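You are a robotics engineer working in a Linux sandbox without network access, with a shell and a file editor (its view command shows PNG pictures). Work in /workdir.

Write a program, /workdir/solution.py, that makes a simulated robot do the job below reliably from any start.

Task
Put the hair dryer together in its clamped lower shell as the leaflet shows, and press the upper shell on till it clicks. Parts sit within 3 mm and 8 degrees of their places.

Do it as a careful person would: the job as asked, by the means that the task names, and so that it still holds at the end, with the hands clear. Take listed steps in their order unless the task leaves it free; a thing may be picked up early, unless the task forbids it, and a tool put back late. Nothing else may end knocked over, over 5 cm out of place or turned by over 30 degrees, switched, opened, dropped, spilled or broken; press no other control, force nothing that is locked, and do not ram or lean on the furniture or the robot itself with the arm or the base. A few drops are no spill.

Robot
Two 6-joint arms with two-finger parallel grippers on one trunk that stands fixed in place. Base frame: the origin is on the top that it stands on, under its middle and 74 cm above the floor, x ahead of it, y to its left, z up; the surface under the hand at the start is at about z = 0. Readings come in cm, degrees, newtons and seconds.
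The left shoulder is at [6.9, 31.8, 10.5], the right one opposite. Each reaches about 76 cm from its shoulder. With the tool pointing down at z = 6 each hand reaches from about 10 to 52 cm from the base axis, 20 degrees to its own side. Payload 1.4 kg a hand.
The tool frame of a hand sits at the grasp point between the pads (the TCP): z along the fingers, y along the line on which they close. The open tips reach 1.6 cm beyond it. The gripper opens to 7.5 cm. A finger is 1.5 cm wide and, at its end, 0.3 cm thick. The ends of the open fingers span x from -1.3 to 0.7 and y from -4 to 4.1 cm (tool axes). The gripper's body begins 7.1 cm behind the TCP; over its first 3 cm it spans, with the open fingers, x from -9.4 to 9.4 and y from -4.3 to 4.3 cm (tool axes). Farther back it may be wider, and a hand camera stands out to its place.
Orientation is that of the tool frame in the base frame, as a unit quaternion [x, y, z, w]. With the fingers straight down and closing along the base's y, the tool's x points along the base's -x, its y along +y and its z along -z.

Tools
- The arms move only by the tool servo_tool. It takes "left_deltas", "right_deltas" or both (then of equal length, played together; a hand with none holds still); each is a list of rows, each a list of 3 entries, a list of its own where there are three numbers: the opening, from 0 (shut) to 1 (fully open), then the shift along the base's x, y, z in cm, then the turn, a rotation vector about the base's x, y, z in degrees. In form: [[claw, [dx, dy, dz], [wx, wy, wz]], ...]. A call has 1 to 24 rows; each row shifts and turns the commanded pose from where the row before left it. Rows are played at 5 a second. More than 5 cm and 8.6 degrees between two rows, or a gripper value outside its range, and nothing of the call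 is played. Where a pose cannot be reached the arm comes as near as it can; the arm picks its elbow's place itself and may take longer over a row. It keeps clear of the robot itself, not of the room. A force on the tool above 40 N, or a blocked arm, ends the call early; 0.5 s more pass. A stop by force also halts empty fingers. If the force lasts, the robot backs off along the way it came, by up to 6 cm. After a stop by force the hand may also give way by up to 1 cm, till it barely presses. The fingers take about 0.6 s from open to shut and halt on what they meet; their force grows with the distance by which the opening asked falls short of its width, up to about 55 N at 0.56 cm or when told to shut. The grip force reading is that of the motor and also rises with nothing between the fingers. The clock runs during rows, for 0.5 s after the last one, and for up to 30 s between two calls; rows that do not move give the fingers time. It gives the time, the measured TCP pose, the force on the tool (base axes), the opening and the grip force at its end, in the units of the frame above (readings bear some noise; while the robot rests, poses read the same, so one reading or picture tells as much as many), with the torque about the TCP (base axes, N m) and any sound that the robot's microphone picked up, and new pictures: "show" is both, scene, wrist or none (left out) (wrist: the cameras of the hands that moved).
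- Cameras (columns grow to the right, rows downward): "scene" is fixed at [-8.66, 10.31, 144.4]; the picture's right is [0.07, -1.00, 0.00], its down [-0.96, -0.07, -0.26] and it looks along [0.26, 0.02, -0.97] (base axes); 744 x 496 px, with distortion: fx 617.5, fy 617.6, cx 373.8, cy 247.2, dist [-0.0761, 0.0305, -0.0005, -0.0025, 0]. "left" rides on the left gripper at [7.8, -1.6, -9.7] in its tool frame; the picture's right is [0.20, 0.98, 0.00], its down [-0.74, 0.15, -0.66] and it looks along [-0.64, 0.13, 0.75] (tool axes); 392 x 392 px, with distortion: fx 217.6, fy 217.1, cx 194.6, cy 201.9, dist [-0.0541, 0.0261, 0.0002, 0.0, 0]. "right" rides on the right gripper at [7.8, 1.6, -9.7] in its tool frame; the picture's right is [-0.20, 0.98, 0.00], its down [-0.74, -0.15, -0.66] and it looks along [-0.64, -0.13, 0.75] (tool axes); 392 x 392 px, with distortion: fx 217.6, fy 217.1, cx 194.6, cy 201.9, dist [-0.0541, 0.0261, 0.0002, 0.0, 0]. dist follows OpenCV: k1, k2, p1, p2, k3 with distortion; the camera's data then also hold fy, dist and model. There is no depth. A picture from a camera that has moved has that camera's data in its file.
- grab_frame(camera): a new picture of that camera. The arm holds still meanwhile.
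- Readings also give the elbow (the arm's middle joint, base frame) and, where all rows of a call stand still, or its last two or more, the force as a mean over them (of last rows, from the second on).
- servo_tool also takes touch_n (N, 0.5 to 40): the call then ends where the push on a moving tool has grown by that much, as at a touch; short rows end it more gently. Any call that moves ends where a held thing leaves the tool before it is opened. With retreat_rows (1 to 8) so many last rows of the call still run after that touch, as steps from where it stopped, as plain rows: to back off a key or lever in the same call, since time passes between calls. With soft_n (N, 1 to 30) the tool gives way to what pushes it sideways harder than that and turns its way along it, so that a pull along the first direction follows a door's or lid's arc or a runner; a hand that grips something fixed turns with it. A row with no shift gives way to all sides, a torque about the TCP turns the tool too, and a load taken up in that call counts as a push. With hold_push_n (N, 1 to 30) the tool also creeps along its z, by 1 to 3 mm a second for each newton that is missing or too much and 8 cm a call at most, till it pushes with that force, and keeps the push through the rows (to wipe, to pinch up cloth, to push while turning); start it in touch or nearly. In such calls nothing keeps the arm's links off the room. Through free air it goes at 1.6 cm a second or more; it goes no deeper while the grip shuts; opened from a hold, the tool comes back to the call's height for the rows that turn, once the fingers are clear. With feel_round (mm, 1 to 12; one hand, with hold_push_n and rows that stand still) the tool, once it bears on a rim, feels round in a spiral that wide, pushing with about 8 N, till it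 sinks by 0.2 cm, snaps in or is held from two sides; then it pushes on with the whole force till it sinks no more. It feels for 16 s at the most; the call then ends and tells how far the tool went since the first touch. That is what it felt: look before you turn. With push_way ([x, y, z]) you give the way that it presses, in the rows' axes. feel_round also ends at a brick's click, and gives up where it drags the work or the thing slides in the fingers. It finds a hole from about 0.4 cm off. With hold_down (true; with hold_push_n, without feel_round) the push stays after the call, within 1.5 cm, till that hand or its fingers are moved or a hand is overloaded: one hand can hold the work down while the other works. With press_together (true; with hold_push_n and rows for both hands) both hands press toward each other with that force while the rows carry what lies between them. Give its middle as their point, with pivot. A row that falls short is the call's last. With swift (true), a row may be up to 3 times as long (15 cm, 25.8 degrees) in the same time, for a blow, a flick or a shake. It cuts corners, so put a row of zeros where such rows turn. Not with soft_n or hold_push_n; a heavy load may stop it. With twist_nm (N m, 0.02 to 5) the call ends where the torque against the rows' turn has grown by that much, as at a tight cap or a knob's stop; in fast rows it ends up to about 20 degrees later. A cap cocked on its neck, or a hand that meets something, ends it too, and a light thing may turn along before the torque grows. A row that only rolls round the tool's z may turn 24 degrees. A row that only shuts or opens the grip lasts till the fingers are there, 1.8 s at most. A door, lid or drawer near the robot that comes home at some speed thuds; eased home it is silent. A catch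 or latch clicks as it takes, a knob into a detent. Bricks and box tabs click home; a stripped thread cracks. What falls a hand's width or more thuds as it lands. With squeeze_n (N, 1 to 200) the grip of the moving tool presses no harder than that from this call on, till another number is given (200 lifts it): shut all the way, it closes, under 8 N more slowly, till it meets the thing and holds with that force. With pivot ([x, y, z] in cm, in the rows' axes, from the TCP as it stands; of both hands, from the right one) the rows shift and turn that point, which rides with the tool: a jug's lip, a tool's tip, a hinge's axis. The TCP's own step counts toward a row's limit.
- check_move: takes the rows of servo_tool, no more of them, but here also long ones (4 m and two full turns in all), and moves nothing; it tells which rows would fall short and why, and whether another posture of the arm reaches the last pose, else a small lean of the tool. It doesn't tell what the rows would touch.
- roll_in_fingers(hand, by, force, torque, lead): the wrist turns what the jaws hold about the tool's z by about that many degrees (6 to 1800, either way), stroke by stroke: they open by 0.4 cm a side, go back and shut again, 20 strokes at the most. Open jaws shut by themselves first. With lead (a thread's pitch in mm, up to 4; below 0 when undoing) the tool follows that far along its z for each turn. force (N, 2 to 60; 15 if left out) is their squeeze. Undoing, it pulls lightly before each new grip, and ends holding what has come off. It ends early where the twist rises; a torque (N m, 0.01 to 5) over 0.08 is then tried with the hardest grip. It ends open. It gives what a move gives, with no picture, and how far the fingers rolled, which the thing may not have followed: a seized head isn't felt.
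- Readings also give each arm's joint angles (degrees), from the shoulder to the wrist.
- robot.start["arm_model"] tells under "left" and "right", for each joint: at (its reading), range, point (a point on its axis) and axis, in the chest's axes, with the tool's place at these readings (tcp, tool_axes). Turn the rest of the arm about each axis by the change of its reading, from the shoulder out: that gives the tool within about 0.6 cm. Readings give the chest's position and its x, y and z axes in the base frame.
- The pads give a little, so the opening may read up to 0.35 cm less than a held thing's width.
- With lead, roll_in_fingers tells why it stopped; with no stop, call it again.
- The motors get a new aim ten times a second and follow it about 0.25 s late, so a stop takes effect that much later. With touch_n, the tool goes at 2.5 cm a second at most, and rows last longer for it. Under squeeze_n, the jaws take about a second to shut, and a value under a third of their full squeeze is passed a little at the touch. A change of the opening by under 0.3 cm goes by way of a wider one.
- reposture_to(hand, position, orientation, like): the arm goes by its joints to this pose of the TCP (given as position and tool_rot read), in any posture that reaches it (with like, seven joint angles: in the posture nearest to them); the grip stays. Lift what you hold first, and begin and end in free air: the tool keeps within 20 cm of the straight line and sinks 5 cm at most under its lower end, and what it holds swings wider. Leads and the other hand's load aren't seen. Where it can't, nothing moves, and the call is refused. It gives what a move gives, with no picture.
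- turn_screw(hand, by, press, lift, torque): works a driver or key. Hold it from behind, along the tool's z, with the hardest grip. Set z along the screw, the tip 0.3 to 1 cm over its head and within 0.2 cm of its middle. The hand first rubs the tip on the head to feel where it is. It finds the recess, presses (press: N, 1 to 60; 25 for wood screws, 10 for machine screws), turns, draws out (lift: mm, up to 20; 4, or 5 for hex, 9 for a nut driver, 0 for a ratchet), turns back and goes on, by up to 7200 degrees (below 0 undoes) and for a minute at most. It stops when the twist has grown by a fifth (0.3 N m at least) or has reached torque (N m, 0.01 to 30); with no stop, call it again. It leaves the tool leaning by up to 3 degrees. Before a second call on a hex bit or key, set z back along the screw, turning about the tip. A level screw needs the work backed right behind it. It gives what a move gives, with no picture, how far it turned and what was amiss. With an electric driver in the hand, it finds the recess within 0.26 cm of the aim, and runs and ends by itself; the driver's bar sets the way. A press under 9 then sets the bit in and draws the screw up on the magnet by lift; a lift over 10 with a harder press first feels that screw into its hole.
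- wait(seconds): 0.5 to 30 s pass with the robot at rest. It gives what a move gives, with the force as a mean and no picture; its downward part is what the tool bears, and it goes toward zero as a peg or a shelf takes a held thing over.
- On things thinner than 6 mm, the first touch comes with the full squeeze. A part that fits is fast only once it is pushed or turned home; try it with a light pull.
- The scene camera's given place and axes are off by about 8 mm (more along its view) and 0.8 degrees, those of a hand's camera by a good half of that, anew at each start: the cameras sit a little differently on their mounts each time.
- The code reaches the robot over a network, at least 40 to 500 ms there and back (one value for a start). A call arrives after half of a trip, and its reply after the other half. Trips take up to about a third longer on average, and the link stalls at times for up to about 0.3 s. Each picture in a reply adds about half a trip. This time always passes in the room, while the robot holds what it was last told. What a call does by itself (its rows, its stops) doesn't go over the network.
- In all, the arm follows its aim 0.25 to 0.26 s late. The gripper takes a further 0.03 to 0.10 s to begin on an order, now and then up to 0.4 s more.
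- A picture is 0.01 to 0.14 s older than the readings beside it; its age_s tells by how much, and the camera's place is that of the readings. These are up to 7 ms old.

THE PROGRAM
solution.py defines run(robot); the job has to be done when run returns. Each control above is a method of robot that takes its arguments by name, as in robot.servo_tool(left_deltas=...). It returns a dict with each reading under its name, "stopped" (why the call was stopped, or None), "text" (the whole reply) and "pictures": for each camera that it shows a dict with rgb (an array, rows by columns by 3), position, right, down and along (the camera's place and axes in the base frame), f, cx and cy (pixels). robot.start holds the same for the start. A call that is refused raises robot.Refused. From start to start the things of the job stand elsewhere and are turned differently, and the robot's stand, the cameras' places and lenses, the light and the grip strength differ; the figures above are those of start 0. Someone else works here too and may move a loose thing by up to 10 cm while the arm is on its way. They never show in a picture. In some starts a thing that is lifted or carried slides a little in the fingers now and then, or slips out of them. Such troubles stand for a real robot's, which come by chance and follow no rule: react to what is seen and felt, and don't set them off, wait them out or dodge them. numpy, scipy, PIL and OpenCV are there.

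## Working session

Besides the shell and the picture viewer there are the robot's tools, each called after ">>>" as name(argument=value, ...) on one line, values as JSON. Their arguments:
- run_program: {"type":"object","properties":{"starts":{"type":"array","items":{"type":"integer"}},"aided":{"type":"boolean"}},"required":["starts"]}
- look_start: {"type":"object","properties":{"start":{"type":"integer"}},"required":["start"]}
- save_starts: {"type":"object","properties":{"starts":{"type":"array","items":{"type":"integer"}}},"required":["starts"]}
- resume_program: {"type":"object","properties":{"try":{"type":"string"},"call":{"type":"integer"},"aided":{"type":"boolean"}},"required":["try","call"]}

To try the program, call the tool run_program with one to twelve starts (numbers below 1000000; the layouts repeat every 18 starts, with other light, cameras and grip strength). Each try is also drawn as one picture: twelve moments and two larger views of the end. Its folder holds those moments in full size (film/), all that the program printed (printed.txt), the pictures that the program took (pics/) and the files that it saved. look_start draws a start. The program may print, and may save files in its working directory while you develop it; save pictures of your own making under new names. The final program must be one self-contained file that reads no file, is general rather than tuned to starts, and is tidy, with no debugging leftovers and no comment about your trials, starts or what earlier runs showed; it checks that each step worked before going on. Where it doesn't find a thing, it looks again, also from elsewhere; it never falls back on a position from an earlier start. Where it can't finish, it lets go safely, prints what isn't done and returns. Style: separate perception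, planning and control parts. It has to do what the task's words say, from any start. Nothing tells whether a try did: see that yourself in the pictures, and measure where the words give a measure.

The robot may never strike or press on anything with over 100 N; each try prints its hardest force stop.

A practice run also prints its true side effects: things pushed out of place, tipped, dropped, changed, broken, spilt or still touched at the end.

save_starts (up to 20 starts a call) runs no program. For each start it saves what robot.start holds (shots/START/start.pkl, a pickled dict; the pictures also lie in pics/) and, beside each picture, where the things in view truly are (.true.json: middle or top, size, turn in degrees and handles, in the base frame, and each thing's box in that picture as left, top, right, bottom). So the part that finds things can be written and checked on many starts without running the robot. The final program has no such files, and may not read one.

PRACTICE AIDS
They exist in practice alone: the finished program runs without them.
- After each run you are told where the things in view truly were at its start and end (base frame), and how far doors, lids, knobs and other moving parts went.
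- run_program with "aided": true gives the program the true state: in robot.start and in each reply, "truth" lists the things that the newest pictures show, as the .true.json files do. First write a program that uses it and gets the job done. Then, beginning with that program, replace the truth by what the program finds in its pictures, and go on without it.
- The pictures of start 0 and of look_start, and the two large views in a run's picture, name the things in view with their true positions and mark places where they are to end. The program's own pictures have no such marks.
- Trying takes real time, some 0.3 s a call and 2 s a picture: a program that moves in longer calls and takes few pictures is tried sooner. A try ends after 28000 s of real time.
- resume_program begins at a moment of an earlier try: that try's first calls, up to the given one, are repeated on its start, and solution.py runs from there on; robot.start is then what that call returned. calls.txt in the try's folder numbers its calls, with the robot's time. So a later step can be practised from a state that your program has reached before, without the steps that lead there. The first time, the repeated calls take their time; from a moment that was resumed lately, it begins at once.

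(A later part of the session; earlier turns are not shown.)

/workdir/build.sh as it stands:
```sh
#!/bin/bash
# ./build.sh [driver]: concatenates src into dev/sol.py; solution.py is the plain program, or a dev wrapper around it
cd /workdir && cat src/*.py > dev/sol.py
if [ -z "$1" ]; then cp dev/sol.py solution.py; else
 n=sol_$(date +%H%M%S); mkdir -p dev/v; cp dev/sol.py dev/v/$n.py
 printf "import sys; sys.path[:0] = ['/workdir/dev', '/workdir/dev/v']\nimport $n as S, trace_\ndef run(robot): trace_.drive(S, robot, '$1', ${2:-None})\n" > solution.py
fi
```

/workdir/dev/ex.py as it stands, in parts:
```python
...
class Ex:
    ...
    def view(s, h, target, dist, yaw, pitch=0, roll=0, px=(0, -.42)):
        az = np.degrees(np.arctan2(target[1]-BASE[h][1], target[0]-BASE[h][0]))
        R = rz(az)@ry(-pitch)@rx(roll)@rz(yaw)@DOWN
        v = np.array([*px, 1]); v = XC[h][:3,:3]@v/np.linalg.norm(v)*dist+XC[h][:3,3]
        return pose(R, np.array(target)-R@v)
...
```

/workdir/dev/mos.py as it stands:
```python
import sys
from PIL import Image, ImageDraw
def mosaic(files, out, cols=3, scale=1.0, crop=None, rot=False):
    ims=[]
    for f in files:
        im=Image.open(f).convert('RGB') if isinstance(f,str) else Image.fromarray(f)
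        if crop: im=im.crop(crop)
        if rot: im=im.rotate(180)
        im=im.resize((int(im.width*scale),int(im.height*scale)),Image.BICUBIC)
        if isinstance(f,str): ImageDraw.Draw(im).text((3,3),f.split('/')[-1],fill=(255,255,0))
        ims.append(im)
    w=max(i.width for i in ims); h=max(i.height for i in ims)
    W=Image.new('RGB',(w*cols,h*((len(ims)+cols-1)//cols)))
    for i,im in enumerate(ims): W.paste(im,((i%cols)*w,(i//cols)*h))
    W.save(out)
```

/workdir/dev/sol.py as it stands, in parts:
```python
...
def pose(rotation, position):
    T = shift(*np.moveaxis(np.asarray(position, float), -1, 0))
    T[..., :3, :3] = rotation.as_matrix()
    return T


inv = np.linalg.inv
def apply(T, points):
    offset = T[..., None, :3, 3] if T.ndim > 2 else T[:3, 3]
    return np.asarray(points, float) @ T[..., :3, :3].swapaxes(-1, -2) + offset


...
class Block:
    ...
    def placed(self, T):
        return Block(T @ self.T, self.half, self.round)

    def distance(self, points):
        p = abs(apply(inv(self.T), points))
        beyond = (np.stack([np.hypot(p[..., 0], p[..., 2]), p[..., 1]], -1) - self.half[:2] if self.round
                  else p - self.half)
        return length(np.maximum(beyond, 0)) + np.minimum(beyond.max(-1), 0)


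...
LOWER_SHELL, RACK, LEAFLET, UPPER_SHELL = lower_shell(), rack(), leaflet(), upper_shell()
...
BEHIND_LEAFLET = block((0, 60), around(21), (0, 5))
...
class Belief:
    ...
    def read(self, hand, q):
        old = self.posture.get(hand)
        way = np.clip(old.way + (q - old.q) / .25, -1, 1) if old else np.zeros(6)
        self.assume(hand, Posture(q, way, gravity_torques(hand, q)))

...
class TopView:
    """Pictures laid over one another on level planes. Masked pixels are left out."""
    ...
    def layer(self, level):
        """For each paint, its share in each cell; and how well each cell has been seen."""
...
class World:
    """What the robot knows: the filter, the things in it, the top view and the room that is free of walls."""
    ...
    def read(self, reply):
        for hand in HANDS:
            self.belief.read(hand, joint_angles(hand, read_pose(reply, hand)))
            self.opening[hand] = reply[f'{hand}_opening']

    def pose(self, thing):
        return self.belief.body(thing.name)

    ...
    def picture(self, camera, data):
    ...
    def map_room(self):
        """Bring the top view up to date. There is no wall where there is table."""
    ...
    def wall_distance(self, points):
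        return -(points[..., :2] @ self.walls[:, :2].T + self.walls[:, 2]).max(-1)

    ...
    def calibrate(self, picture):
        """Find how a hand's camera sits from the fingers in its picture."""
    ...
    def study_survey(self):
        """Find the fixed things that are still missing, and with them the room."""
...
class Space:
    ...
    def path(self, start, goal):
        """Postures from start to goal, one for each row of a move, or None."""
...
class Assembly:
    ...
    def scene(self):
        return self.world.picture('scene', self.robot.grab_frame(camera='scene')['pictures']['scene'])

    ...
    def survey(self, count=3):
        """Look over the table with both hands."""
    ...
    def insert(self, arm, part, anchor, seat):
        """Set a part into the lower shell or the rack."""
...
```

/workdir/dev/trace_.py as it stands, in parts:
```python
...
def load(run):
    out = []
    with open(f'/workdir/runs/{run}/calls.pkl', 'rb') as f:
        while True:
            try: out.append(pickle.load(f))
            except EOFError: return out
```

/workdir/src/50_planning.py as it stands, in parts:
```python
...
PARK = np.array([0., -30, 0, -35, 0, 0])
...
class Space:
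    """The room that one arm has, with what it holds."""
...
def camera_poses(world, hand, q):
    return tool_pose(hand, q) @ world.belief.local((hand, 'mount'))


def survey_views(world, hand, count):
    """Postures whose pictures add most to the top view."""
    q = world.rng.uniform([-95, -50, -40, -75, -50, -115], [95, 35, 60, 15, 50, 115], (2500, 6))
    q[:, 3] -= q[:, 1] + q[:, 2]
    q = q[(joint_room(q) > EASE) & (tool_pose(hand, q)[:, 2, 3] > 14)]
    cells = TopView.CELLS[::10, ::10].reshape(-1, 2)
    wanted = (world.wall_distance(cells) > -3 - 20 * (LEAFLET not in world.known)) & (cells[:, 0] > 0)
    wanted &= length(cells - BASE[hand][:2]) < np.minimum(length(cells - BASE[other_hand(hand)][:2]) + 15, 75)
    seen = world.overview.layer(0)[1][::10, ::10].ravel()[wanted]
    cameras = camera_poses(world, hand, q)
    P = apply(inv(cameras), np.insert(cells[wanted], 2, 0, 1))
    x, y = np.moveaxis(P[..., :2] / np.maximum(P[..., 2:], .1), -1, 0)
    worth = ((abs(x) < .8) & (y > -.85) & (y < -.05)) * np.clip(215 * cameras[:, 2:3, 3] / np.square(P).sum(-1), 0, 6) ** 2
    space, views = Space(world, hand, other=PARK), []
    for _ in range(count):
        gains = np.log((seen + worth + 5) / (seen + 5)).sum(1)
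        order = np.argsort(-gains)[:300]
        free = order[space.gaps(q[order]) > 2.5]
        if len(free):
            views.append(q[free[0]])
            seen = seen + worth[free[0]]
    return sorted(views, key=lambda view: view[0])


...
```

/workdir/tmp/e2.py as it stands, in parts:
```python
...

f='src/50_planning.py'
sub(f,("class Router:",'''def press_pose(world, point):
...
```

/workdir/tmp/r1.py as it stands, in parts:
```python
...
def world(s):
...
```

```bash
cd /workdir; cat src/20_shapes.py
```

```text
# ======================================================================================================================
# Shapes
# ======================================================================================================================

# Tones that a pixel can have: mean and spread of its log brightness, log red/green and log green/blue, all against
# the table's.
TONES = {
    'table': ((-.1, 0, 0), (.26, .016, .019)), 'shadow': ((-.6, .005, .02), (.25, .025, .04)),
    'cream': ((0, -.02, -.055), (.25, .015, .02)), 'pale': ((.05, -.03, -.105), (.25, .022, .025)),
    'grey': ((-.6, -.055, -.125), (.28, .035, .04)), 'dark': ((-1.35, -.06, -.155), (.4, .06, .08)),
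    'blue': ((-.62, -.31, -.325), (.35, .07, .05)), 'tan': ((-.82, .085, .16), (.42, .04, .075)),
    'teal': ((-.72, -.7, -.155), (.42, .21, .06)), 'red': ((-.95, .81, -.02), (.42, .23, .09)),
    'yellow': ((-.6, .145, .87), (.42, .06, .3)), 'amber': ((-.68, .49, .59), (.4, .09, .19)),
    'orange': ((-1., .68, .32), (.5, .16, .16))}

# Paints of the models: colour in full light and the tones that it shows.
PAINTS = {
    'table': ((188, 184, 156), ('table', 'shadow')), 'cream': ((205, 203, 182), ('cream', 'pale')),
    'felt': ((170, 172, 165), ('pale', 'grey', 'cream')),
    'paper': ((215, 215, 200), ('pale',)), 'print': ((95, 115, 125), ('blue', 'grey', 'dark', 'orange', 'amber', 'tan')),
    'metal': ((135, 135, 135), ('grey', 'pale', 'dark')), 'grey': ((85, 85, 85), ('dark', 'grey')),
    'dark': ((62, 62, 62), ('dark',)), 'black': ((42, 42, 42), ('dark', 'grey')), 'blue': ((75, 112, 140), ('blue',)),
    'tan': ((165, 145, 95), ('tan', 'dark')), 'wire': ((75, 72, 65), ('tan', 'dark', 'grey')),
    'hollow': ((95, 90, 78), ('tan', 'dark', 'grey', 'shadow', 'orange')),
    'teal': ((50, 135, 135), ('teal',)), 'red': ((165, 45, 40), ('red',)), 'yellow': ((200, 165, 40), ('yellow',)),
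    'band': ((165, 165, 160), ('teal', 'red', 'yellow', 'grey', 'pale')),
    'amber': ((205, 110, 35), ('amber',)), 'orange': ((180, 75, 35), ('orange', 'amber'))}
PAINT = {name: k for k, name in enumerate(PAINTS)}
PAINT_RGB = np.array([rgb for rgb, _ in PAINTS.values()], float)
PAINT_TONES = np.array([[tone in tones for tone in TONES] for _, tones in PAINTS.values()], np.float32)


def loft(loops, paint, closed=False):
    """A solid (vertices, triangles, paint) through equally long loops of points."""
    loops = np.asarray(loops, float)
    count, size = loops.shape[:2]
    at = np.arange(count * size).reshape(count, size)
    a, b = (at, np.roll(at, -1, 0)) if closed else (at[:-1], at[1:])
    a1, b1 = np.roll(a, -1, 1), np.roll(b, -1, 1)
    faces = [np.stack([a, a1, b1], -1).reshape(-1, 3), np.stack([a, b1, b], -1).reshape(-1, 3)]
    if not closed:
        cap = np.array([face for k in range(size // 2 - 1)
                        for face in ([k, k + 1, size - 2 - k], [k, size - 2 - k, size - 1 - k])])
        faces += [at[0][cap[:, ::-1]], at[-1][cap]]
    vertices, faces = loops.reshape(-1, 3), np.concatenate(faces)
    return vertices, faces if np.linalg.det(vertices[faces]).sum() > 0 else faces[:, ::-1], PAINT[paint]


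def rectangle(xs, ys, z):
    return [(xs[i], ys[j], z) for i, j in ((0, 0), (1, 0), (1, 1), (0, 1))]


def around(half, middle=0.):
    return middle - half, middle + half


def box(xs, ys, zs, paint):
    return loft([rectangle(xs, ys, z) for z in zs], paint)


def frame(x, y, half_x, half_y, zs, wall, paint):
    """Four walls round a rectangle of those inner half widths."""
    return loft([rectangle(around(half_x + out, x), around(half_y + out, y), z)
                 for out, z in zip((0, 0, wall, wall), zs + zs[::-1])], paint, True)


def rod(profile, paint, sides=24):
    """Solid of revolution about y; the profile holds (y, radius)."""
    a = np.arange(sides) * 2 * np.pi / sides
    return loft([np.c_[r * np.cos(a), np.full(sides, y), r * np.sin(a)] for y, r in profile], paint)


def tube(profile, wall, paint, arc=(0, 360), sides=14):
    """Wall of revolution about y; the profile holds (y, outer radius)."""
    loop = np.array([(y, r - wall) for y, r in profile] + profile[::-1])
    full = arc == (0, 360)
    angles = np.radians(np.linspace(*arc, sides + (not full), endpoint=not full))
    return loft([np.c_[loop[:, 1] * np.cos(a), loop[:, 0], loop[:, 1] * np.sin(a)] for a in angles], paint, full)


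def moved(T, *solids):
    return [(apply(T, vertices), faces, paint) for vertices, faces, paint in solids]


class Mesh:
    """Triangles of some solids, with points spread along their edges. Edges of the vague solids are not used."""

    def __init__(self, solids, vague=(), spacing=.25):
        self.solids = list(solids) + list(vague)
        starts = np.cumsum([0] + [len(vertices) for vertices, _, _ in self.solids])
        self.vertices = np.concatenate([vertices for vertices, _, _ in self.solids])
        self.faces = np.concatenate([faces + k for (_, faces, _), k in zip(self.solids, starts)])
        self.paints = np.concatenate([np.full(len(faces), paint) for _, faces, paint in self.solids])
        a, b, c = self.vertices[self.faces].swapaxes(0, 1)
        self.normals = unit(np.cross(b - a, c - a))
        self.middle = (self.vertices.min(0) + self.vertices.max(0)) / 2
        self.radius = length(self.vertices - self.middle).max()

        halves = np.sort(np.stack([self.faces, np.roll(self.faces, -1, 1)], -1).reshape(-1, 2))
        order = np.lexsort(halves.T)
        ends, sides = halves[order[::2]], (order // 3).reshape(-1, 2)
        bend = (self.normals[sides[:, 0]] * self.normals[sides[:, 1]]).sum(1)
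        start, run = self.vertices[ends[:, 0]], self.vertices[ends[:, 1]] - self.vertices[ends[:, 0]]
        used = (bend < .9999) & (ends[:, 0] < starts[len(solids)]) & (length(run) > .3 * spacing)
        count = np.where(used, np.ceil(length(run) / spacing), 0).astype(int)
        edge = np.repeat(np.arange(len(ends)), count)
        share = (np.arange(len(edge)) - (np.cumsum(count) - count)[edge] + .5) / count[edge]
        self.points = start[edge] + run[edge] * share[:, None]
        self.runs = run[edge] / count[edge, None]
        self.sides, self.sharp = sides[edge], bend[edge] < .8


@dataclass
class Block:
    """A box, or a cylinder along y, that a hand has to keep out of."""
    T: np.ndarray
    half: np.ndarray
    round: bool = False

    def placed(self, T):
        return Block(T @ self.T, self.half, self.round)

    def distance(self, points):
        p = abs(apply(inv(self.T), points))
        beyond = (np.stack([np.hypot(p[..., 0], p[..., 2]), p[..., 1]], -1) - self.half[:2] if self.round
                  else p - self.half)
        return length(np.maximum(beyond, 0)) + np.minimum(beyond.max(-1), 0)


def block(xs, ys, zs, round=False):
    limits = np.array([xs, ys, zs], float)
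    return Block(shift(*limits.mean(1)), abs(limits[:, 1] - limits[:, 0]) / 2, round)


def drum(radius, ys, z=0.):
    return block(around(radius), ys, around(radius, z), True)


@dataclass
class Pinch:
    """A way to hold a part: the fingers close along the y of T, and their tips stop one of `standoffs` short of it.
    They lean about that axis, which lies `corner` from the middle of their width."""
    T: np.ndarray
    width: float
    standoffs: tuple
    cost: float = 0.
    corner: float = 0.
    inside: bool = False     # one finger reaches into the part


@dataclass(eq=False)
class Thing:
    name: str
    mesh: Mesh
    blocks: list
    rests: list = field(default_factory=lambda: [shift()])   # the ways it can lie on the table, the usual one first
    seat: np.ndarray = None      # its place in the dryer
    entry: float = 0.            # how far above its place it first meets the lower shell
    pinches: tuple = ()
    props: list = field(default_factory=list)                # the ways it can lean on something
    reversible: bool = False     # it also fits turned by 180 degrees about z
    round: bool = False          # it also fits rolled about y
    lookalike: bool = False      # it looks much the same when turned by 180 degrees about z, but does not fit so
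    mimic: np.ndarray = None     # a turn that only its width tells
    clarity: float = .82         # how well its mesh agrees with a good picture of it
    sure: float = .85            # the quality of a fit that leaves no doubt

    def middle(self, T):
        return apply(T, self.mesh.middle)

    @cached_property
    def twins(self):
        """The turns that make no difference to the part, and what each costs."""
        yaw, roll = grid((0, 180)[:1 + self.reversible], np.arange(-180, 180, 10) if self.round else (0,)).T
        return rz(yaw) @ ry(roll), abs(roll) / 100 + self.round * yaw / 60

    def rest_near(self, T):
        """The way of lying on the table that is most like a pose."""
        axes = [1] if self.round else [0, 1, 2]
        return min(self.rests, key=lambda rest: round(length((rest - T)[2, axes]) / .7))

    def as_felt(self, grip, width, opening):
        """A grip and its width, put right by the opening at which the fingers have stopped."""
        if self.mimic is not None:
            other = np.ptp(apply(inv(self.mimic @ grip), self.mesh.vertices)[:, 1])
            if abs(other - PADS_GIVE - opening) < abs(width - PADS_GIVE - opening) - .05:
                return self.mimic @ grip, other
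        return grip, width

    def misfit(self, T):
        """Distance and angle between a pose in the dryer's frame and the part's place."""
        off = inv(self.seat) @ T
        ways = (off, off @ rz(180))[:1 + self.reversible]
        cosine = max(way[1, 1] if self.round else (np.trace(way) - 2) / 2 for way in ways)
        return length((T - self.seat)[:3, 3] * [1, 1, .75]), np.degrees(np.arccos(np.clip(cosine, -1, 1)))


def gripper_mesh(hand, opening):
    side = 1 if hand == 'left' else -1
    fingers = [loft([rectangle((back, front), (s * (opening / 2 + inner), s * (opening / 2 + outer)), z)
                     for z, back, front, inner, outer in FINGER], 'grey') for s in (-1, 1)]
    carriage = np.array([opening / 2 - 3.5, opening / 2 + 2.4])
    return Mesh(fingers, [box((-9.4, .9), around(4.3), (-10, -7.1), 'dark'),
                          box((-1.5, .7), side * carriage, (-7.2, -6.1), 'dark'),
                          box((-9.4, -6.5), -side * carriage, (-7.2, -6.1), 'dark')])


AXIS_Z, BEDDED_Z, FLOOR_Z, PLATE_Z, TRAY_Z = 5.27, 5.18, 4.05, .6, .3
BARREL = [(-5.01, 4.01), (2.3, 4.01), (4.95, 3.05), (6.5, 2.98), (11.1, 2.98)]
NOZZLE = [(11.1, 2.98), (12.5, 2.98)]
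HANDLE_END, HANDLE_HALF, HANDLE_WALL = -16.63, 1.8, .255
POCKETS = {'cool-air button': (-5.62, .755, 1.162), 'heat switch': (-7.93, .755, 1.162),
           'speed switch': (-10.24, .755, 1.162), 'capacitor': (-12.76, .61, .957)}
CLAMPS = [limits for s in (-1, 1) for limits in (((-14.02, -12.09), (s * 1.89, s * 3.17), (PLATE_Z, 4.45)),
                                                 ((s * 2.85, s * 4.15), (8.29, 9.99), (PLATE_Z, 3.99)))]
NESTS = [(10.5, -3.5, 2.17, 2.78, 1.68), (11.45, 5.93, 3., 2.1, 2.2)]
DISCS = {'nozzle grille': (shift(-1, -5, 3), 2.56, 11.845, 'metal'), 'lint filter': (shift(0, 0, 4.1), 3.6, -3.115, 'felt'),
         'intake grille': (shift(0, 5, 4.1), 3.6, -4.32, 'grey')}


def lower_shell():
    plate = (-17.55, 5.45), (-6.4, 13.6), (0, PLATE_Z)
    lower, inner = (180, 360), HANDLE_HALF - HANDLE_WALL
    ribs = [tube([(y - .1, r), (y + .1, r)], .33, 'metal', lower)
            for r, ys in ((3.65, (-4.7, -3.94, -3.5, -2.73, -2.195, 2.19)), (2.64, (5.345, 11.125, 11.47, 12.22)))
            for y in ys]
    solids = [box(*plate, 'blue'), *moved(shift(z=AXIS_Z), tube(BARREL, .35, 'black', lower), *ribs),
              box((HANDLE_END, -3.8), around(inner), (3.75, FLOOR_Z), 'black'),
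              box((HANDLE_END, HANDLE_END + HANDLE_WALL), around(.645), (FLOOR_Z, 4.65), 'black'),
              *(box(*clamp, 'orange') for clamp in CLAMPS)]
    for s in (-1, 1):
        solids += [box((HANDLE_END, -3.9), (s * inner, s * HANDLE_HALF), (3.75, AXIS_Z), 'black'),
                   box((HANDLE_END, HANDLE_END + HANDLE_WALL), (s * .645, s * inner), (FLOOR_Z, AXIS_Z), 'black'),
                   box(around(.1, -15.62), (s * .7, s * inner), (FLOOR_Z, 5.19), 'metal')]
    solids += [frame(x, 0, a, b, (FLOOR_Z, 4.7), .2, 'metal') for x, a, b in POCKETS.values()]
    blocks = [block(*plate), block(around(4.01), (-5.01, 3.6), (1.3, AXIS_Z)), block(around(3.), (3.6, 12.45), (2.3, AXIS_Z)),
              block((HANDLE_END, -4), around(HANDLE_HALF), (3.75, 4.7)), *(block(*clamp) for clamp in CLAMPS),
              block((HANDLE_END, -15.5), around(HANDLE_HALF), (3.75, AXIS_Z)),
              *(block((HANDLE_END, -4), (s * inner, s * HANDLE_HALF), (3.75, AXIS_Z)) for s in (-1, 1))]
    return Thing('lower shell', Mesh(solids, moved(shift(z=AXIS_Z), tube(NOZZLE, .35, 'metal', lower))), blocks)


def rack():
    """A plate with three holders for the discs and two nests."""
    boxes = [((-5.5, 16.5), (-7.98, 10.45), (0, TRAY_Z)), (around(2.47, -1), around(.59, -5), (TRAY_Z, 1.8)),
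             *((around(3.27), around(.59, y), (TRAY_Z, 2.2)) for y in (0, 5))]
    nests = [frame(x, y, a, b, (TRAY_Z, top), .25, 'blue') for x, y, a, b, top in NESTS]
    blocks = [block(*limits) for limits in boxes]
    blocks += [block(around(a + .25, x), around(b + .25, y), (TRAY_Z, top)) for x, y, a, b, top in NESTS]
    return Thing('rack', Mesh([box(*limits, 'blue') for limits in boxes] + nests), blocks)


def leaflet():
    """An A3 sheet that leans back from its lower edge, with the outlines of its ten pictures."""
    pictures = [[(1.5, 22.2), (6.6, 23.3), (8.5, 18), (3.2, 17)], [(9.8, 17.6), (17, 20.5), (17, 14.1), (10.8, 14.1)],
                [(17.5, 20), (22.8, 21.5), (24.6, 16.3), (19.2, 15.2)], [(27.4, 18.4), (33, 20.5), (33, 14.1), (28.5, 14.1)],
                [(33.5, 20), (38.8, 21.5), (40.6, 16.3), (35.2, 15.2)], [(1, 1), (16.9, 1), (15, 10.7), (1, 10.7)],
                [(17.5, 7), (23, 9.5), (24.8, 3.5), (19.3, 2.2)], [(25.4, 8.8), (31, 10.4), (32.6, 5), (27.2, 3.7)],
                [(33.5, 2.4), (40.7, 2.4), (40.7, 10.8), (33.5, 10.8)]]
    sheet = (0, .3), around(21), (0, 29.7)
    prints = [loft([[(x, 21 - u, v) for u, v in corners] for x in (-.03, .02)], 'print') for corners in pictures]
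    blocks = [block((0, 2), around(21), (0, 29.7)).placed(ry(27)), block((3, 19.3), around(21), (0, 5)),
              block((8, 14), around(21), (0, 15))]
    return Thing('leaflet', Mesh(moved(ry(27), box(*sheet, 'paper'), *prints), spacing=.6), blocks, clarity=.62)


def box_rests(low, high):
    """Lying on each of a box's faces, upright first."""
    corners = grid(*zip(low, high))
    return [shift(z=-apply(R, corners)[:, 2].min()) @ R for R in (rx(0), ry(90), ry(-90), rx(90), rx(-90), rx(180))]


def heater():
    fins = [solid for angle in (30, 90, 150) for solid in moved(ry(angle), box(around(2.6), around(2.7), around(.04), 'tan'))]
    turns = np.linspace(-3.5, 3.5, 85)
    angle = 2 * np.pi * turns - 1.57
    wire = [np.c_[(2.45 + out) * np.sin(angle), .689 * turns + along, (2.45 + out) * np.cos(angle)]
            for out, along in ((.12, 0), (0, .12), (-.12, 0), (0, -.12))]
    rests = [shift(z=2.6) @ ry(roll) for roll in range(0, 180, 30)] + [shift(z=2.7) @ rx(90)]
    pinches = Pinch(shift(), 5.4, (.7,)), Pinch(rz(90), 5.2, (-.9,), 3)
    return Thing('heater coil', Mesh(fins + [loft(np.stack(wire, 1), 'wire')]), [drum(2.6, around(2.7))], rests,
                 shift(0, 8.235, BEDDED_Z), 1.3, pinches, reversible=True, round=True, clarity=.6, sure=.68)


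def fan():
    mesh = Mesh([tube([(-2.01, 3.63), (2.01, 3.63)], .23, 'cream', sides=36), rod([(1.7, 1.35), (3.25, 1.35)], 'metal')],
                [rod([(-1.2, 3.1), (0, 3.1)], 'orange'), rod([(-1.85, 1.1), (1.7, 1.1)], 'orange'),
                 rod([(0, 3.2), (1.2, 3.2)], 'hollow'), tube([(-1.9, 3.37), (1.9, 3.37)], .03, 'hollow', sides=36)])
    rests = [shift(z=3.6), shift(z=2) @ rx(90), shift(z=3.3) @ rx(-90)]
    pinches = (Pinch(shift(), 4., (1.9,)), Pinch(shift(y=2.8) @ rz(90), 2.7, (-.35, -.7), 2),
               Pinch(shift(y=-1.3) @ rz(90), 7.2, (-.4,), 6))
    return Thing('fan motor', mesh, [drum(3.6, around(2)), drum(1.35, (2, 3.4))], rests, shift(0, -.04, BEDDED_Z), 1.5,
                 pinches, round=True, lookalike=True, clarity=.68)


def disc(name):
    _, radius, y, paint = DISCS[name]
    across = (Pinch(shift(y=-.1) @ rz(90), 2 * radius, (0.,), 1.5),
              *(Pinch(shift(y=-.1) @ rz(90), 2 * radius, (0.,), 3, corner) for corner in (-.6, .67)))
    props = [shift(z=radius * np.sin(lean * DEG) + .2) @ rx(90 - lean) for lean in range(16, 90, 16)]
    return Thing(name, Mesh([rod([(-.2, radius), (.2, radius)], paint, 36)]), [drum(radius, around(.2))],
                 [shift(z=.2) @ rx(90)], shift(0, y, BEDDED_Z), 1.5, (Pinch(shift(), .4, (radius - 1.,)), *across), props,
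                 reversible=True, round=True, sure=.78)


def switch(name, paint, round_knob=False):
    body, knob = (around(.7), around(1.1), around(.95)), (around(.35 + .07 * round_knob), around(.42), (.95, 2.15))
    cap = moved(rx(90), rod([(.95, .42), (2.15, .42)], paint, 16)) if round_knob else [box(*knob, paint)]
    standoffs = -.1, .05, .2, .35
    pinches = (Pinch(shift(z=1.55), .84, standoffs), Pinch(shift(z=1.55) @ rz(90), 2 * knob[0][1], standoffs, .1),
               Pinch(shift(), 2.2, (.5, -.3), 2.5), Pinch(rz(90), 1.4, (.1, -.4), 3))
    band = box(around(.71), around(1.11), (.6, .84), 'band')
    return Thing(name, Mesh([box(*body, paint), band, *cap], spacing=.15), [block(*body[:2], (-.95, 1.25)), block(*knob)],
                 box_rests((-.7, -1.1, -.95), (.7, 1.1, 2.15))[:5], shift(POCKETS[name][0], 0, FLOOR_Z + .95), .65, pinches,
                 reversible=True)


def capacitor():
    body = around(.55), around(.9), around(1.05)
    return Thing('capacitor', Mesh([box(*body, 'amber')], spacing=.15), [block(*body)],
                 box_rests(*np.transpose(body))[:5], shift(POCKETS['capacitor'][0], 0, FLOOR_Z + 1.05), .65,
                 (Pinch(shift(), 1.8, (.35, -.3)), Pinch(rz(90), 1.1, (.2, -.4), .6)), reversible=True)


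def sleeve():
    flange = around(.245), around(1.08), around(1.18)
    stubs = moved(rz(-90), rod([(-2.6, .42), (-1.08, .6), (2.01, .6)], 'grey', 16))
    rests = [shift(z=z + .02 * bool(tip)) @ ry(tip) @ rx(roll) for roll, z in ((0, 1.18), (90, 1.08)) for tip in (0, 16, -16)]
    pinches = (Pinch(shift(), 2.16, (.45, .15, -.4)), Pinch(rx(90), 2.36, (.15,), 1.),
               Pinch(shift(-.3) @ rz(90), 4.6, (-.45, -.15), 1.5))
    return Thing('cord sleeve', Mesh([box(*flange, 'grey'), *stubs], spacing=.15),
                 [block(*flange), drum(.6, (-2.6, 2.)).placed(rz(-90))], rests, shift(-16.03, 0, FLOOR_Z + 1.18), 1.2, pinches,
                 lookalike=True, mimic=rx(90))


def upper_shell():
    upper, xs, slot, top = (0, 180), (-16.7, -3.9), (-11., -4.88), 1.5
    inside = (xs[0] + .3, xs[1] - .3), around(HANDLE_HALF - .3)
    handle = loft([rectangle(xs, around(HANDLE_HALF), 0), rectangle(xs, around(HANDLE_HALF), top),
                   rectangle(slot, around(.6), top), rectangle(slot, around(.6), top - .3),
                   rectangle(*inside, top - .3), rectangle(*inside, 0)], 'black', True)
    mesh = Mesh([tube(BARREL, .35, 'black', upper), handle, tube(NOZZLE, .35, 'metal', upper)], spacing=.35)
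    rim = [Pinch(ry(roll) @ shift(0, -3.7, 3.7) @ rx(90 - dip), .75, (0.,), 6 + dip / 8, inside=True)
           for roll in (-20, 0, 20) for dip in (8, 16)]
    return Thing('upper shell', mesh, [drum(4., (-5.01, 3.6)), drum(3., (3.6, 12.45)), block(xs, around(HANDLE_HALF), (0, top))],
                 [shift()], shift(z=AXIS_Z), 1.9,
                 (Pinch(shift(-7.5, 0, .35), 3.6, (0., .2)), Pinch(shift(-11, 0, .35), 3.6, (0., .2), .5),
                  Pinch(shift(0, 8, .35) @ rz(90), 5.96, (0.,), 4), *rim))


LOWER_SHELL, RACK, LEAFLET, UPPER_SHELL = lower_shell(), rack(), leaflet(), upper_shell()

# In the leaflet's order.
PARTS = [heater(), fan(), disc('nozzle grille'), disc('lint filter'), disc('intake grille'),
         switch('cool-air button', 'teal', round_knob=True), switch('heat switch', 'red'), switch('speed switch', 'yellow'),
         capacitor(), sleeve(), UPPER_SHELL]

PRESS_POINTS = [(0, 0, AXIS_Z + 4), (-13.5, 0, AXIS_Z + 1.5), (0, 8, AXIS_Z + 3), (0, 0, AXIS_Z + 4)]
DISC_PARTS = [part for part in PARTS if part.name in DISCS]
FULL_RACK = Thing('rack', Mesh(RACK.mesh.solids + [solid for part in DISC_PARTS
                                                   for solid in moved(DISCS[part.name][0], *part.mesh.solids)]), [])

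BEHIND_LEAFLET = block((0, 60), around(21), (0, 5))

# What belongs to the robot's stand: the post of its head and the plates under its arms.
POST_BALLS = np.array([[0, 0, 2, 5.5], [0, 0, 7, 4.5]] + [[-.36 * z, 0, 10 + z, 2.8] for z in range(0, 50, 3)])
STAND = [block(around(5.5), around(5.5), (0, 10)), block((-12, 3.5), around(3.5), (0, 90)),
         *(block(around(4, base[0]), around(10.2, base[1]), (0, .6)) for base in BASE.values())]
```

```bash
cd /workdir; cat dev/replay.py; cat tmp/r1.py; grep -E "SURVEY|FIND|recognise cord|SETBACK" runs/023_start52/log.txt | tail -40; cat runs/023_start52/printed.txt | tail
```

```text
import sys,re; sys.path.insert(0,'/workdir/dev')
import sol as S, numpy as np, trace_
from mos import mosaic
from show import *
np.set_printoptions(precision=2, suppress=True, linewidth=190)
NAMES={'upper shell':'upper dryer shell'}
PART={p.name:p for p in S.PARTS}
def yaw(T): return np.degrees(np.arctan2(T[1,0]-T[0,1],T[0,0]+T[1,1]))
def replay(run):
    """world, survey pictures, close views {call: (part name, picture)}, truth"""
    C=trace_.load(run); w=S.World(C[0][2]); truth={}
    tags={int(m[1]):m[2] for m in re.finditer(r'VIEW (\d+) \w+ (.*?) \d\.\d',open(f'/workdir/runs/{run}/printed.txt').read())}
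    views={}
    for n,(name,kw,r) in enumerate(C):
        for t in r.get('truth',[]): truth[t['name']]=t
        if 'left_position' in r: w.read(r)
        for cam,p in r.get('pictures',{}).items():
            pic=w.picture(cam,p); pic.n=n
            if n in tags: views[n]=(tags[n],pic); continue
            if cam!='scene': pic.ok=w.calibrate(pic)
            if cam=='scene' or n: w.survey.append(pic)
    return w,views,truth
# router on all layouts, from the truth
import sys,time,pickle; sys.path.insert(0,'dev'); sys.path.insert(0,'tmp')
from replay import *
from fake import truth
def world(s):
    st=pickle.load(open(f'shots/{s}/start.pkl','rb')); d=truth(s); w=S.World(st); w.survey.append(w.picture('scene',st['pictures']['scene']))
    t=d['nozzle grille']; R=S.rz(t['yaw']+90); F=S.shift(*t['centre'][:2])@R@S.shift(9.3,-19.6); w.put(S.LOWER_SHELL,F,[.1]*6)
    w.put(S.RACK,S.shift(*d['lint filter']['centre'][:2])@R,[.1]*6)
    t=d.get('leaflet'); w.put(S.LEAFLET,S.shift(*t['centre'][:2])@S.rz(t['yaw']+90)@S.shift(-9.65) if t else F@S.shift(11,-2),[.1]*6)
    for p in S.PARTS:
        t=d.get(NAMES.get(p.name,p.name))
        if t: R=S.rz(t['yaw']+90); w.put(p,S.shift(*(t['centre']-p.middle(R)))@R,[.1]*6)
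    if s%18==16: w.put(S.PARTS[9],S.shift(15.1,-34.3,1.2)@S.rz(174),[.1]*6)
    w.map_room(); c=np.array([(-35,-48),(73,-48),(73,100),(-35,100)]) if s%18!=9 else np.array([(-50,-40),(105,-40),(105,47),(-50,47)]); w.walls=S.ConvexHull(c).equations
    return w
if __name__=='__main__':
  for s in map(int,sys.argv[1:]):
    w=world(s); out=[]; t0=time.time()
    for p in S.PARTS:
        if p not in w.known: out.append('?'); continue
        r=S.Router(w,p); step=r.next_step(); cost,steps=r.chain()
        out.append(p.name[:4]+':'+('NONE' if step is None else '>'.join(r.moves[m][0][0].upper()+'%.0f'%(180-S.tilt_of(r.places[t]@r.moves[m][1].T))+('' if r.moves[m][1].width==p.pinches[0].width else 'w%.1f'%r.moves[m][1].width) for m,o,t in steps)+'(%.1f)'%cost))
        w.put(p,w.pose(S.LOWER_SHELL)@p.seat,[.1]*6)
    print(s,' '.join(out),'%.0fs'%(time.time()-t0),flush=True)
[598] recognise cord sleeve [595, 598] q0.00  2s
[598] SURVEY t None
[616] recognise cord sleeve [601, 603, 606, 609, 612, 614, 616] q0.00  5s
[618] recognise cord sleeve [618] q0.00  1s
[621] recognise cord sleeve [618, 621] q0.00  2s
[624] recognise cord sleeve [624] q0.00  3s
[626] recognise cord sleeve [624, 626] q0.00  5s
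[629] recognise cord sleeve [629] q0.00  1s
[631] recognise cord sleeve [629, 631] q0.00  3s
[631] SETBACK the cord sleeve was not found
[633] FIND cord sleeve t 1178.9
[635] recognise cord sleeve [635] q0.00  3s
[638] recognise cord sleeve [638] q0.00  1s
[640] recognise cord sleeve [638, 640] q0.00  3s
[640] SURVEY t None
[657] recognise cord sleeve [644, 646, 648, 651, 653, 655, 657] q0.00  5s
[659] recognise cord sleeve [659] q0.00  4s
[662] recognise cord sleeve [659, 662] q0.00  7s
[665] recognise cord sleeve [665] q0.00  1s
[667] recognise cord sleeve [665, 667] q0.00  3s
[670] recognise cord sleeve [670] q0.00  3s
[672] recognise cord sleeve [670, 672] q0.00  5s
[672] SETBACK the cord sleeve was not found
[674] FIND cord sleeve t 1321.7
[676] recognise cord sleeve [676] q0.00  3s
[679] recognise cord sleeve [679] q0.76 at [-1.65  4.25  1.18] y-178 err [-16.75  38.55  -0.02] y-82 (t0) 1s
[682] recognise cord sleeve [679, 682] q0.67 at [-1.32 -6.56  1.08] y-74 err [-16.42  27.74  -0.12] y22 (t0) 4s
[687] recognise cord sleeve [679, 682, 687] q0.00  7s
[687] SURVEY t None
[696] recognise cord sleeve [690, 692, 694, 696] q0.00  4s
[698] recognise cord sleeve [698] q0.00  1s
[701] recognise cord sleeve [698, 701] q0.00  2s
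[704] recognise cord sleeve [704] q0.00  3s
[706] recognise cord sleeve [704, 706] q0.00  5s
[708] recognise cord sleeve [708] q0.00  4s
[710] recognise cord sleeve [708, 710] q0.00  9s
[710] SETBACK the cord sleeve was not found
[712] FIND upper shell t 1468.0
[731] SETBACK let go
[733] FIND upper shell t 1501.3
cord sleeve: no clear path for the left hand
cord sleeve: the cord sleeve was not found
cord sleeve: the cord sleeve was not found
cord sleeve: the cord sleeve was not found
cord sleeve: the cord sleeve was not found
GAVE UP the cord sleeve could not be fitted
upper shell: let go
   [812] heard: snap
fitted ['heater', 'fan mo', 'cool-a', 'heat s', 'speed ', 'capaci', 'upper ']
calls 835 cpu 399 s robot time 1625.4 MB 386
```

```bash
cd /workdir; python - <<'E'
import json,glob
for s in range(18):
    t=json.load(open(glob.glob(f'shots/{s}/pics/*scene.true.json')[0]))
    t=t if isinstance(t,list) else t.get('things',t)
    print(s,' '.join('%s(%.0f,%.0f)'%(x['name'].split()[0][:4],*x.get('centre',x.get('top'))[:2]) for x in t))
E
```

```text
0 nozz(32,39) lint(32,44) inta(32,49) heat(17,35) fan(27,26) cool(21,-24) heat(19,17) spee(24,10) capa(48,8) cord(23,-31) uppe(55,-22) clea(30,91) tape(42,87)
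1 nozz(32,39) lint(32,44) inta(32,49) heat(16,38) fan(29,27) cool(43,5) heat(18,14) spee(36,2) capa(39,9) cord(28,-32) uppe(55,-26) clea(30,91) tape(42,87)
2 nozz(26,34) lint(28,39) inta(28,44) heat(34,51) fan(15,18) cool(29,2) heat(38,1) spee(8,-2) capa(25,-26) cord(12,-13) uppe(46,-29) leaf(54,15)
3 nozz(32,29) lint(32,34) inta(32,39) heat(59,39) fan(35,48) cool(41,1) heat(15,-42) spee(55,-14) capa(45,-7) cord(41,-45) uppe(40,-26) leaf(60,11)
4 nozz(32,39) lint(32,44) inta(32,49) heat(44,62) fan(24,56) cool(8,8) heat(19,1) spee(56,-16) capa(41,3) cord(33,-33) uppe(40,-16) clea(30,91) tape(42,87)
5 nozz(32,39) lint(32,44) inta(32,49) heat(21,58) fan(59,55) cool(28,7) heat(28,-31) spee(41,10) capa(31,26) cord(15,-17) uppe(41,-17) clea(30,91) tape(42,87)
6 nozz(32,39) lint(32,44) inta(32,49) heat(33,27) fan(45,57) cool(32,-36) heat(18,22) spee(28,-34) capa(38,8) cord(16,-29) uppe(52,-19) clea(30,91) tape(42,87)
7 nozz(26,34) lint(28,39) heat(24,24) fan(26,55) cool(17,2) heat(26,-38) spee(20,-12) capa(43,-35) cord(35,2) uppe(49,-19) leaf(56,16)
8 nozz(32,39) lint(32,44) inta(32,49) heat(58,52) fan(16,24) cool(19,5) heat(49,8) capa(28,-33) cord(24,-14) uppe(49,-22) tape(42,87)
9 nozz(21,2) lint(16,2) inta(11,2) heat(16,23) fan(23,-13) cool(59,-17) heat(45,-15) spee(55,0) capa(62,10) cord(56,18) uppe(85,15) leaf(43,34)
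10 nozz(26,44) lint(28,49) inta(28,54) heat(12,47) fan(30,64) cool(20,16) heat(24,4) spee(41,9) capa(32,-24) cord(17,-20) uppe(55,-13) leaf(58,23)
11 nozz(26,44) lint(28,49) inta(28,54) heat(21,63) fan(32,68) cool(33,5) heat(37,5) spee(45,28) capa(32,-17) cord(32,10) uppe(51,-12) clea(25,96) tape(37,92)
12 nozz(32,39) lint(32,44) inta(32,49) heat(56,49) fan(44,51) cool(34,8) heat(40,9) spee(44,5) capa(18,12) cord(18,-15) uppe(50,-18) clea(30,91) tape(42,87)
13 nozz(26,29) lint(28,34) inta(28,39) heat(28,15) fan(17,44) cool(17,-22) heat(16,-1) spee(16,-27) capa(41,-38) cord(16,-35) uppe(35,-26) leaf(56,19)
14 nozz(32,39) lint(32,44) inta(32,49) heat(31,34) fan(47,62) cool(37,2) heat(22,-26) spee(48,-1) capa(39,10) cord(42,-36) uppe(53,-20) clea(30,91) tape(42,87)
15 nozz(32,39) lint(32,44) inta(32,49) heat(50,18) fan(26,59) cool(17,-8) heat(45,-14) capa(26,-16) cord(25,3) uppe(51,-29) leaf(62,17)
16 nozz(26,34) lint(28,39) heat(24,24) fan(16,49) cool(19,-28) heat(23,3) capa(41,5) uppe(35,-20) leaf(57,12)
17 nozz(32,39) lint(32,44) inta(32,49) heat(47,5) fan(27,27) heat(35,8) spee(16,4) cord(23,-21) uppe(57,-24) leaf(63,18)
```

```bash
cd /workdir; cp -r src tmp/src_023; cat > tmp/s1.py <<'E'
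import sys; sys.path.insert(0,'dev')
from state import *
import cv2
def first(run):
    C=trace_.load(run); w=S.World(C[0][2]); k=0
    for n,(name,kw,r) in enumerate(C):
        if 'left_position' in r: w.read(r)
        for cam,p in r.get('pictures',{}).items():
            pic=w.picture(cam,p)
            if cam!='scene': w.calibrate(pic)
            else:
                w.survey.append(pic); k+=1
                if k==1: w.map_room()
                if k==2: w.study_survey(); return w,C,n
if __name__=='__main__':
    ims=[]
    for run in sys.argv[1:]:
        w,C,n0=first(run)
        def im():
            seen=w.overview.layer(0)[1]; a=np.clip(np.sqrt(seen)*30,0,255).astype(np.uint8); a=np.dstack([a,a,a]); a[seen<1]=(0,0,255); a[w.wall_distance(S.TopView.CELLS)<0]//=3
            return np.ascontiguousarray(a[::-1,::-1])
        row=[im()]
        for n,(name,kw,r) in enumerate(C[:22]):
            if n<=n0: continue
            if 'left_position' in r: w.read(r)
            for cam,p in r.get('pictures',{}).items():
                pic=w.picture(cam,p); w.survey.append(pic)
        w.study_survey(); row.append(im()); ims.append(np.hstack(row))
    cv2.imwrite('tmp/a.png',cv2.resize(np.vstack(ims),None,fx=1.5,fy=1.5))
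E
rm -f tmp/a.png; python tmp/s1.py 023_start52 023_start53 023_start39
```

```text
(no output)
```

View /workdir/tmp/a.png

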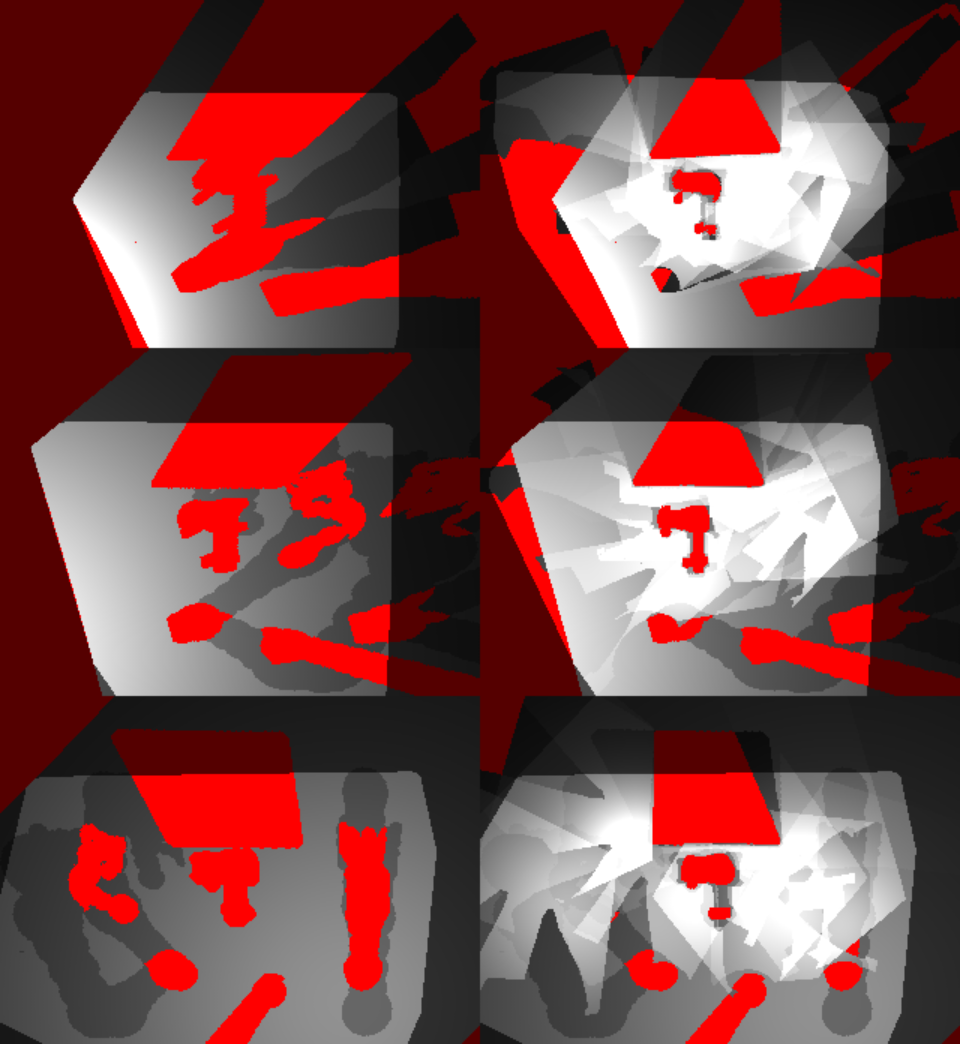

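```bash
cd /workdir; python - <<'E'
import sys; sys.path.insert(0,'dev'); from ed import sub
sub('src/50_planning.py',
('''def survey_views(world, hand, count):
    """Postures whose pictures add most to the top view."""
''','''def view_worth(cameras, cells):
    """How well hand cameras at those poses see each cell of the table, if nothing is in the way."""
    P = apply(inv(cameras), np.insert(cells, 2, 0, 1))
    x, y = np.moveaxis(P[..., :2] / np.maximum(P[..., 2:], .1), -1, 0)
    return ((abs(x) < .8) & (y > -.85) & (y < -.05)) * np.clip(215 * cameras[:, 2:3, 3] / np.square(P).sum(-1), 0, 6) ** 2


def survey_views(world, hand, count):
    """Postures whose pictures add most to the top view. The older a picture is, the less it counts."""
'''),
('''    seen = world.overview.layer(0)[1][::10, ::10].ravel()[wanted]
    cameras = camera_poses(world, hand, q)
    P = apply(inv(cameras), np.insert(cells[wanted], 2, 0, 1))
    x, y = np.moveaxis(P[..., :2] / np.maximum(P[..., 2:], .1), -1, 0)
    worth = ((abs(x) < .8) & (y > -.85) & (y < -.05)) * np.clip(215 * cameras[:, 2:3, 3] / np.square(P).sum(-1), 0, 6) ** 2
    space, views = Space(world, hand, other=PARK), []
    for _ in range(count):
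        gains = np.log((seen + worth + 5) / (seen + 5)).sum(1)
''','''    if LEAFLET in world.known:
        wanted &= BEHIND_LEAFLET.placed(world.pose(LEAFLET)).distance(np.insert(cells, 2, 1, 1)) > 0
    seen, worth = world.overview.layer(0)[1][::10, ::10].ravel()[wanted], view_worth(camera_poses(world, hand, q), cells[wanted])
    for picture in world.survey:
        seen = .9 * seen + view_worth(picture.pose[None], cells[wanted])[0] if picture.gripper else seen
    space, views = Space(world, hand, other=PARK), []
    for _ in range(count):
        gains = (1 / (seen + 5) - 1 / (seen + worth + 5)).sum(1)
'''))
E
./build.sh; cat > tmp/s2.py <<'E'
import sys; sys.path.insert(0,'tmp')
from s1 import *
class P: pass
ims=[]
for run in sys.argv[1:]:
    w,C,n0=first(run); row=[]
    cells=S.TopView.CELLS.reshape(-1,2); sh=S.TopView.CELLS.shape[:2]
    base=w.overview.layer(0)[1].copy(); tot=np.zeros(sh)
    for n,(name,kw,r) in enumerate(C[:0]): pass
    for k in range(4):
        new=[]
        for hand in S.HANDS:
            for q in S.survey_views(w,hand,3):
                p=P(); p.pose=S.camera_poses(w,hand,q); p.gripper=True; new.append(p)
        w.survey+=new
        this=sum(S.view_worth(p.pose[None],cells)[0].reshape(sh) for p in new); tot=tot+this
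        w.overview.layers[0]=(w.overview.layer(0)[0],w.overview.layer(0)[1]+this)
        a=np.clip(np.sqrt(tot)*30,0,255).astype(np.uint8); a=np.dstack([a,a,a]); a[tot<1]=(0,0,160); a[(tot<1)&(base<6)]=(0,0,255); a[w.wall_distance(S.TopView.CELLS)<0]//=3
        a[int((15+16)*2)-2:int((15+16)*2)+2,int((-34+70)*2)-2:int((-34+70)*2)+2]=(0,255,0)
        row.append(np.ascontiguousarray(a[::-1,::-1]))
    ims.append(np.hstack(row))
cv2.imwrite('tmp/a.png',np.vstack(ims))
E
rm -f tmp/a.png; python tmp/s2.py 023_start52 023_start53 023_start39 023_start42
```

```text
(no output)
```

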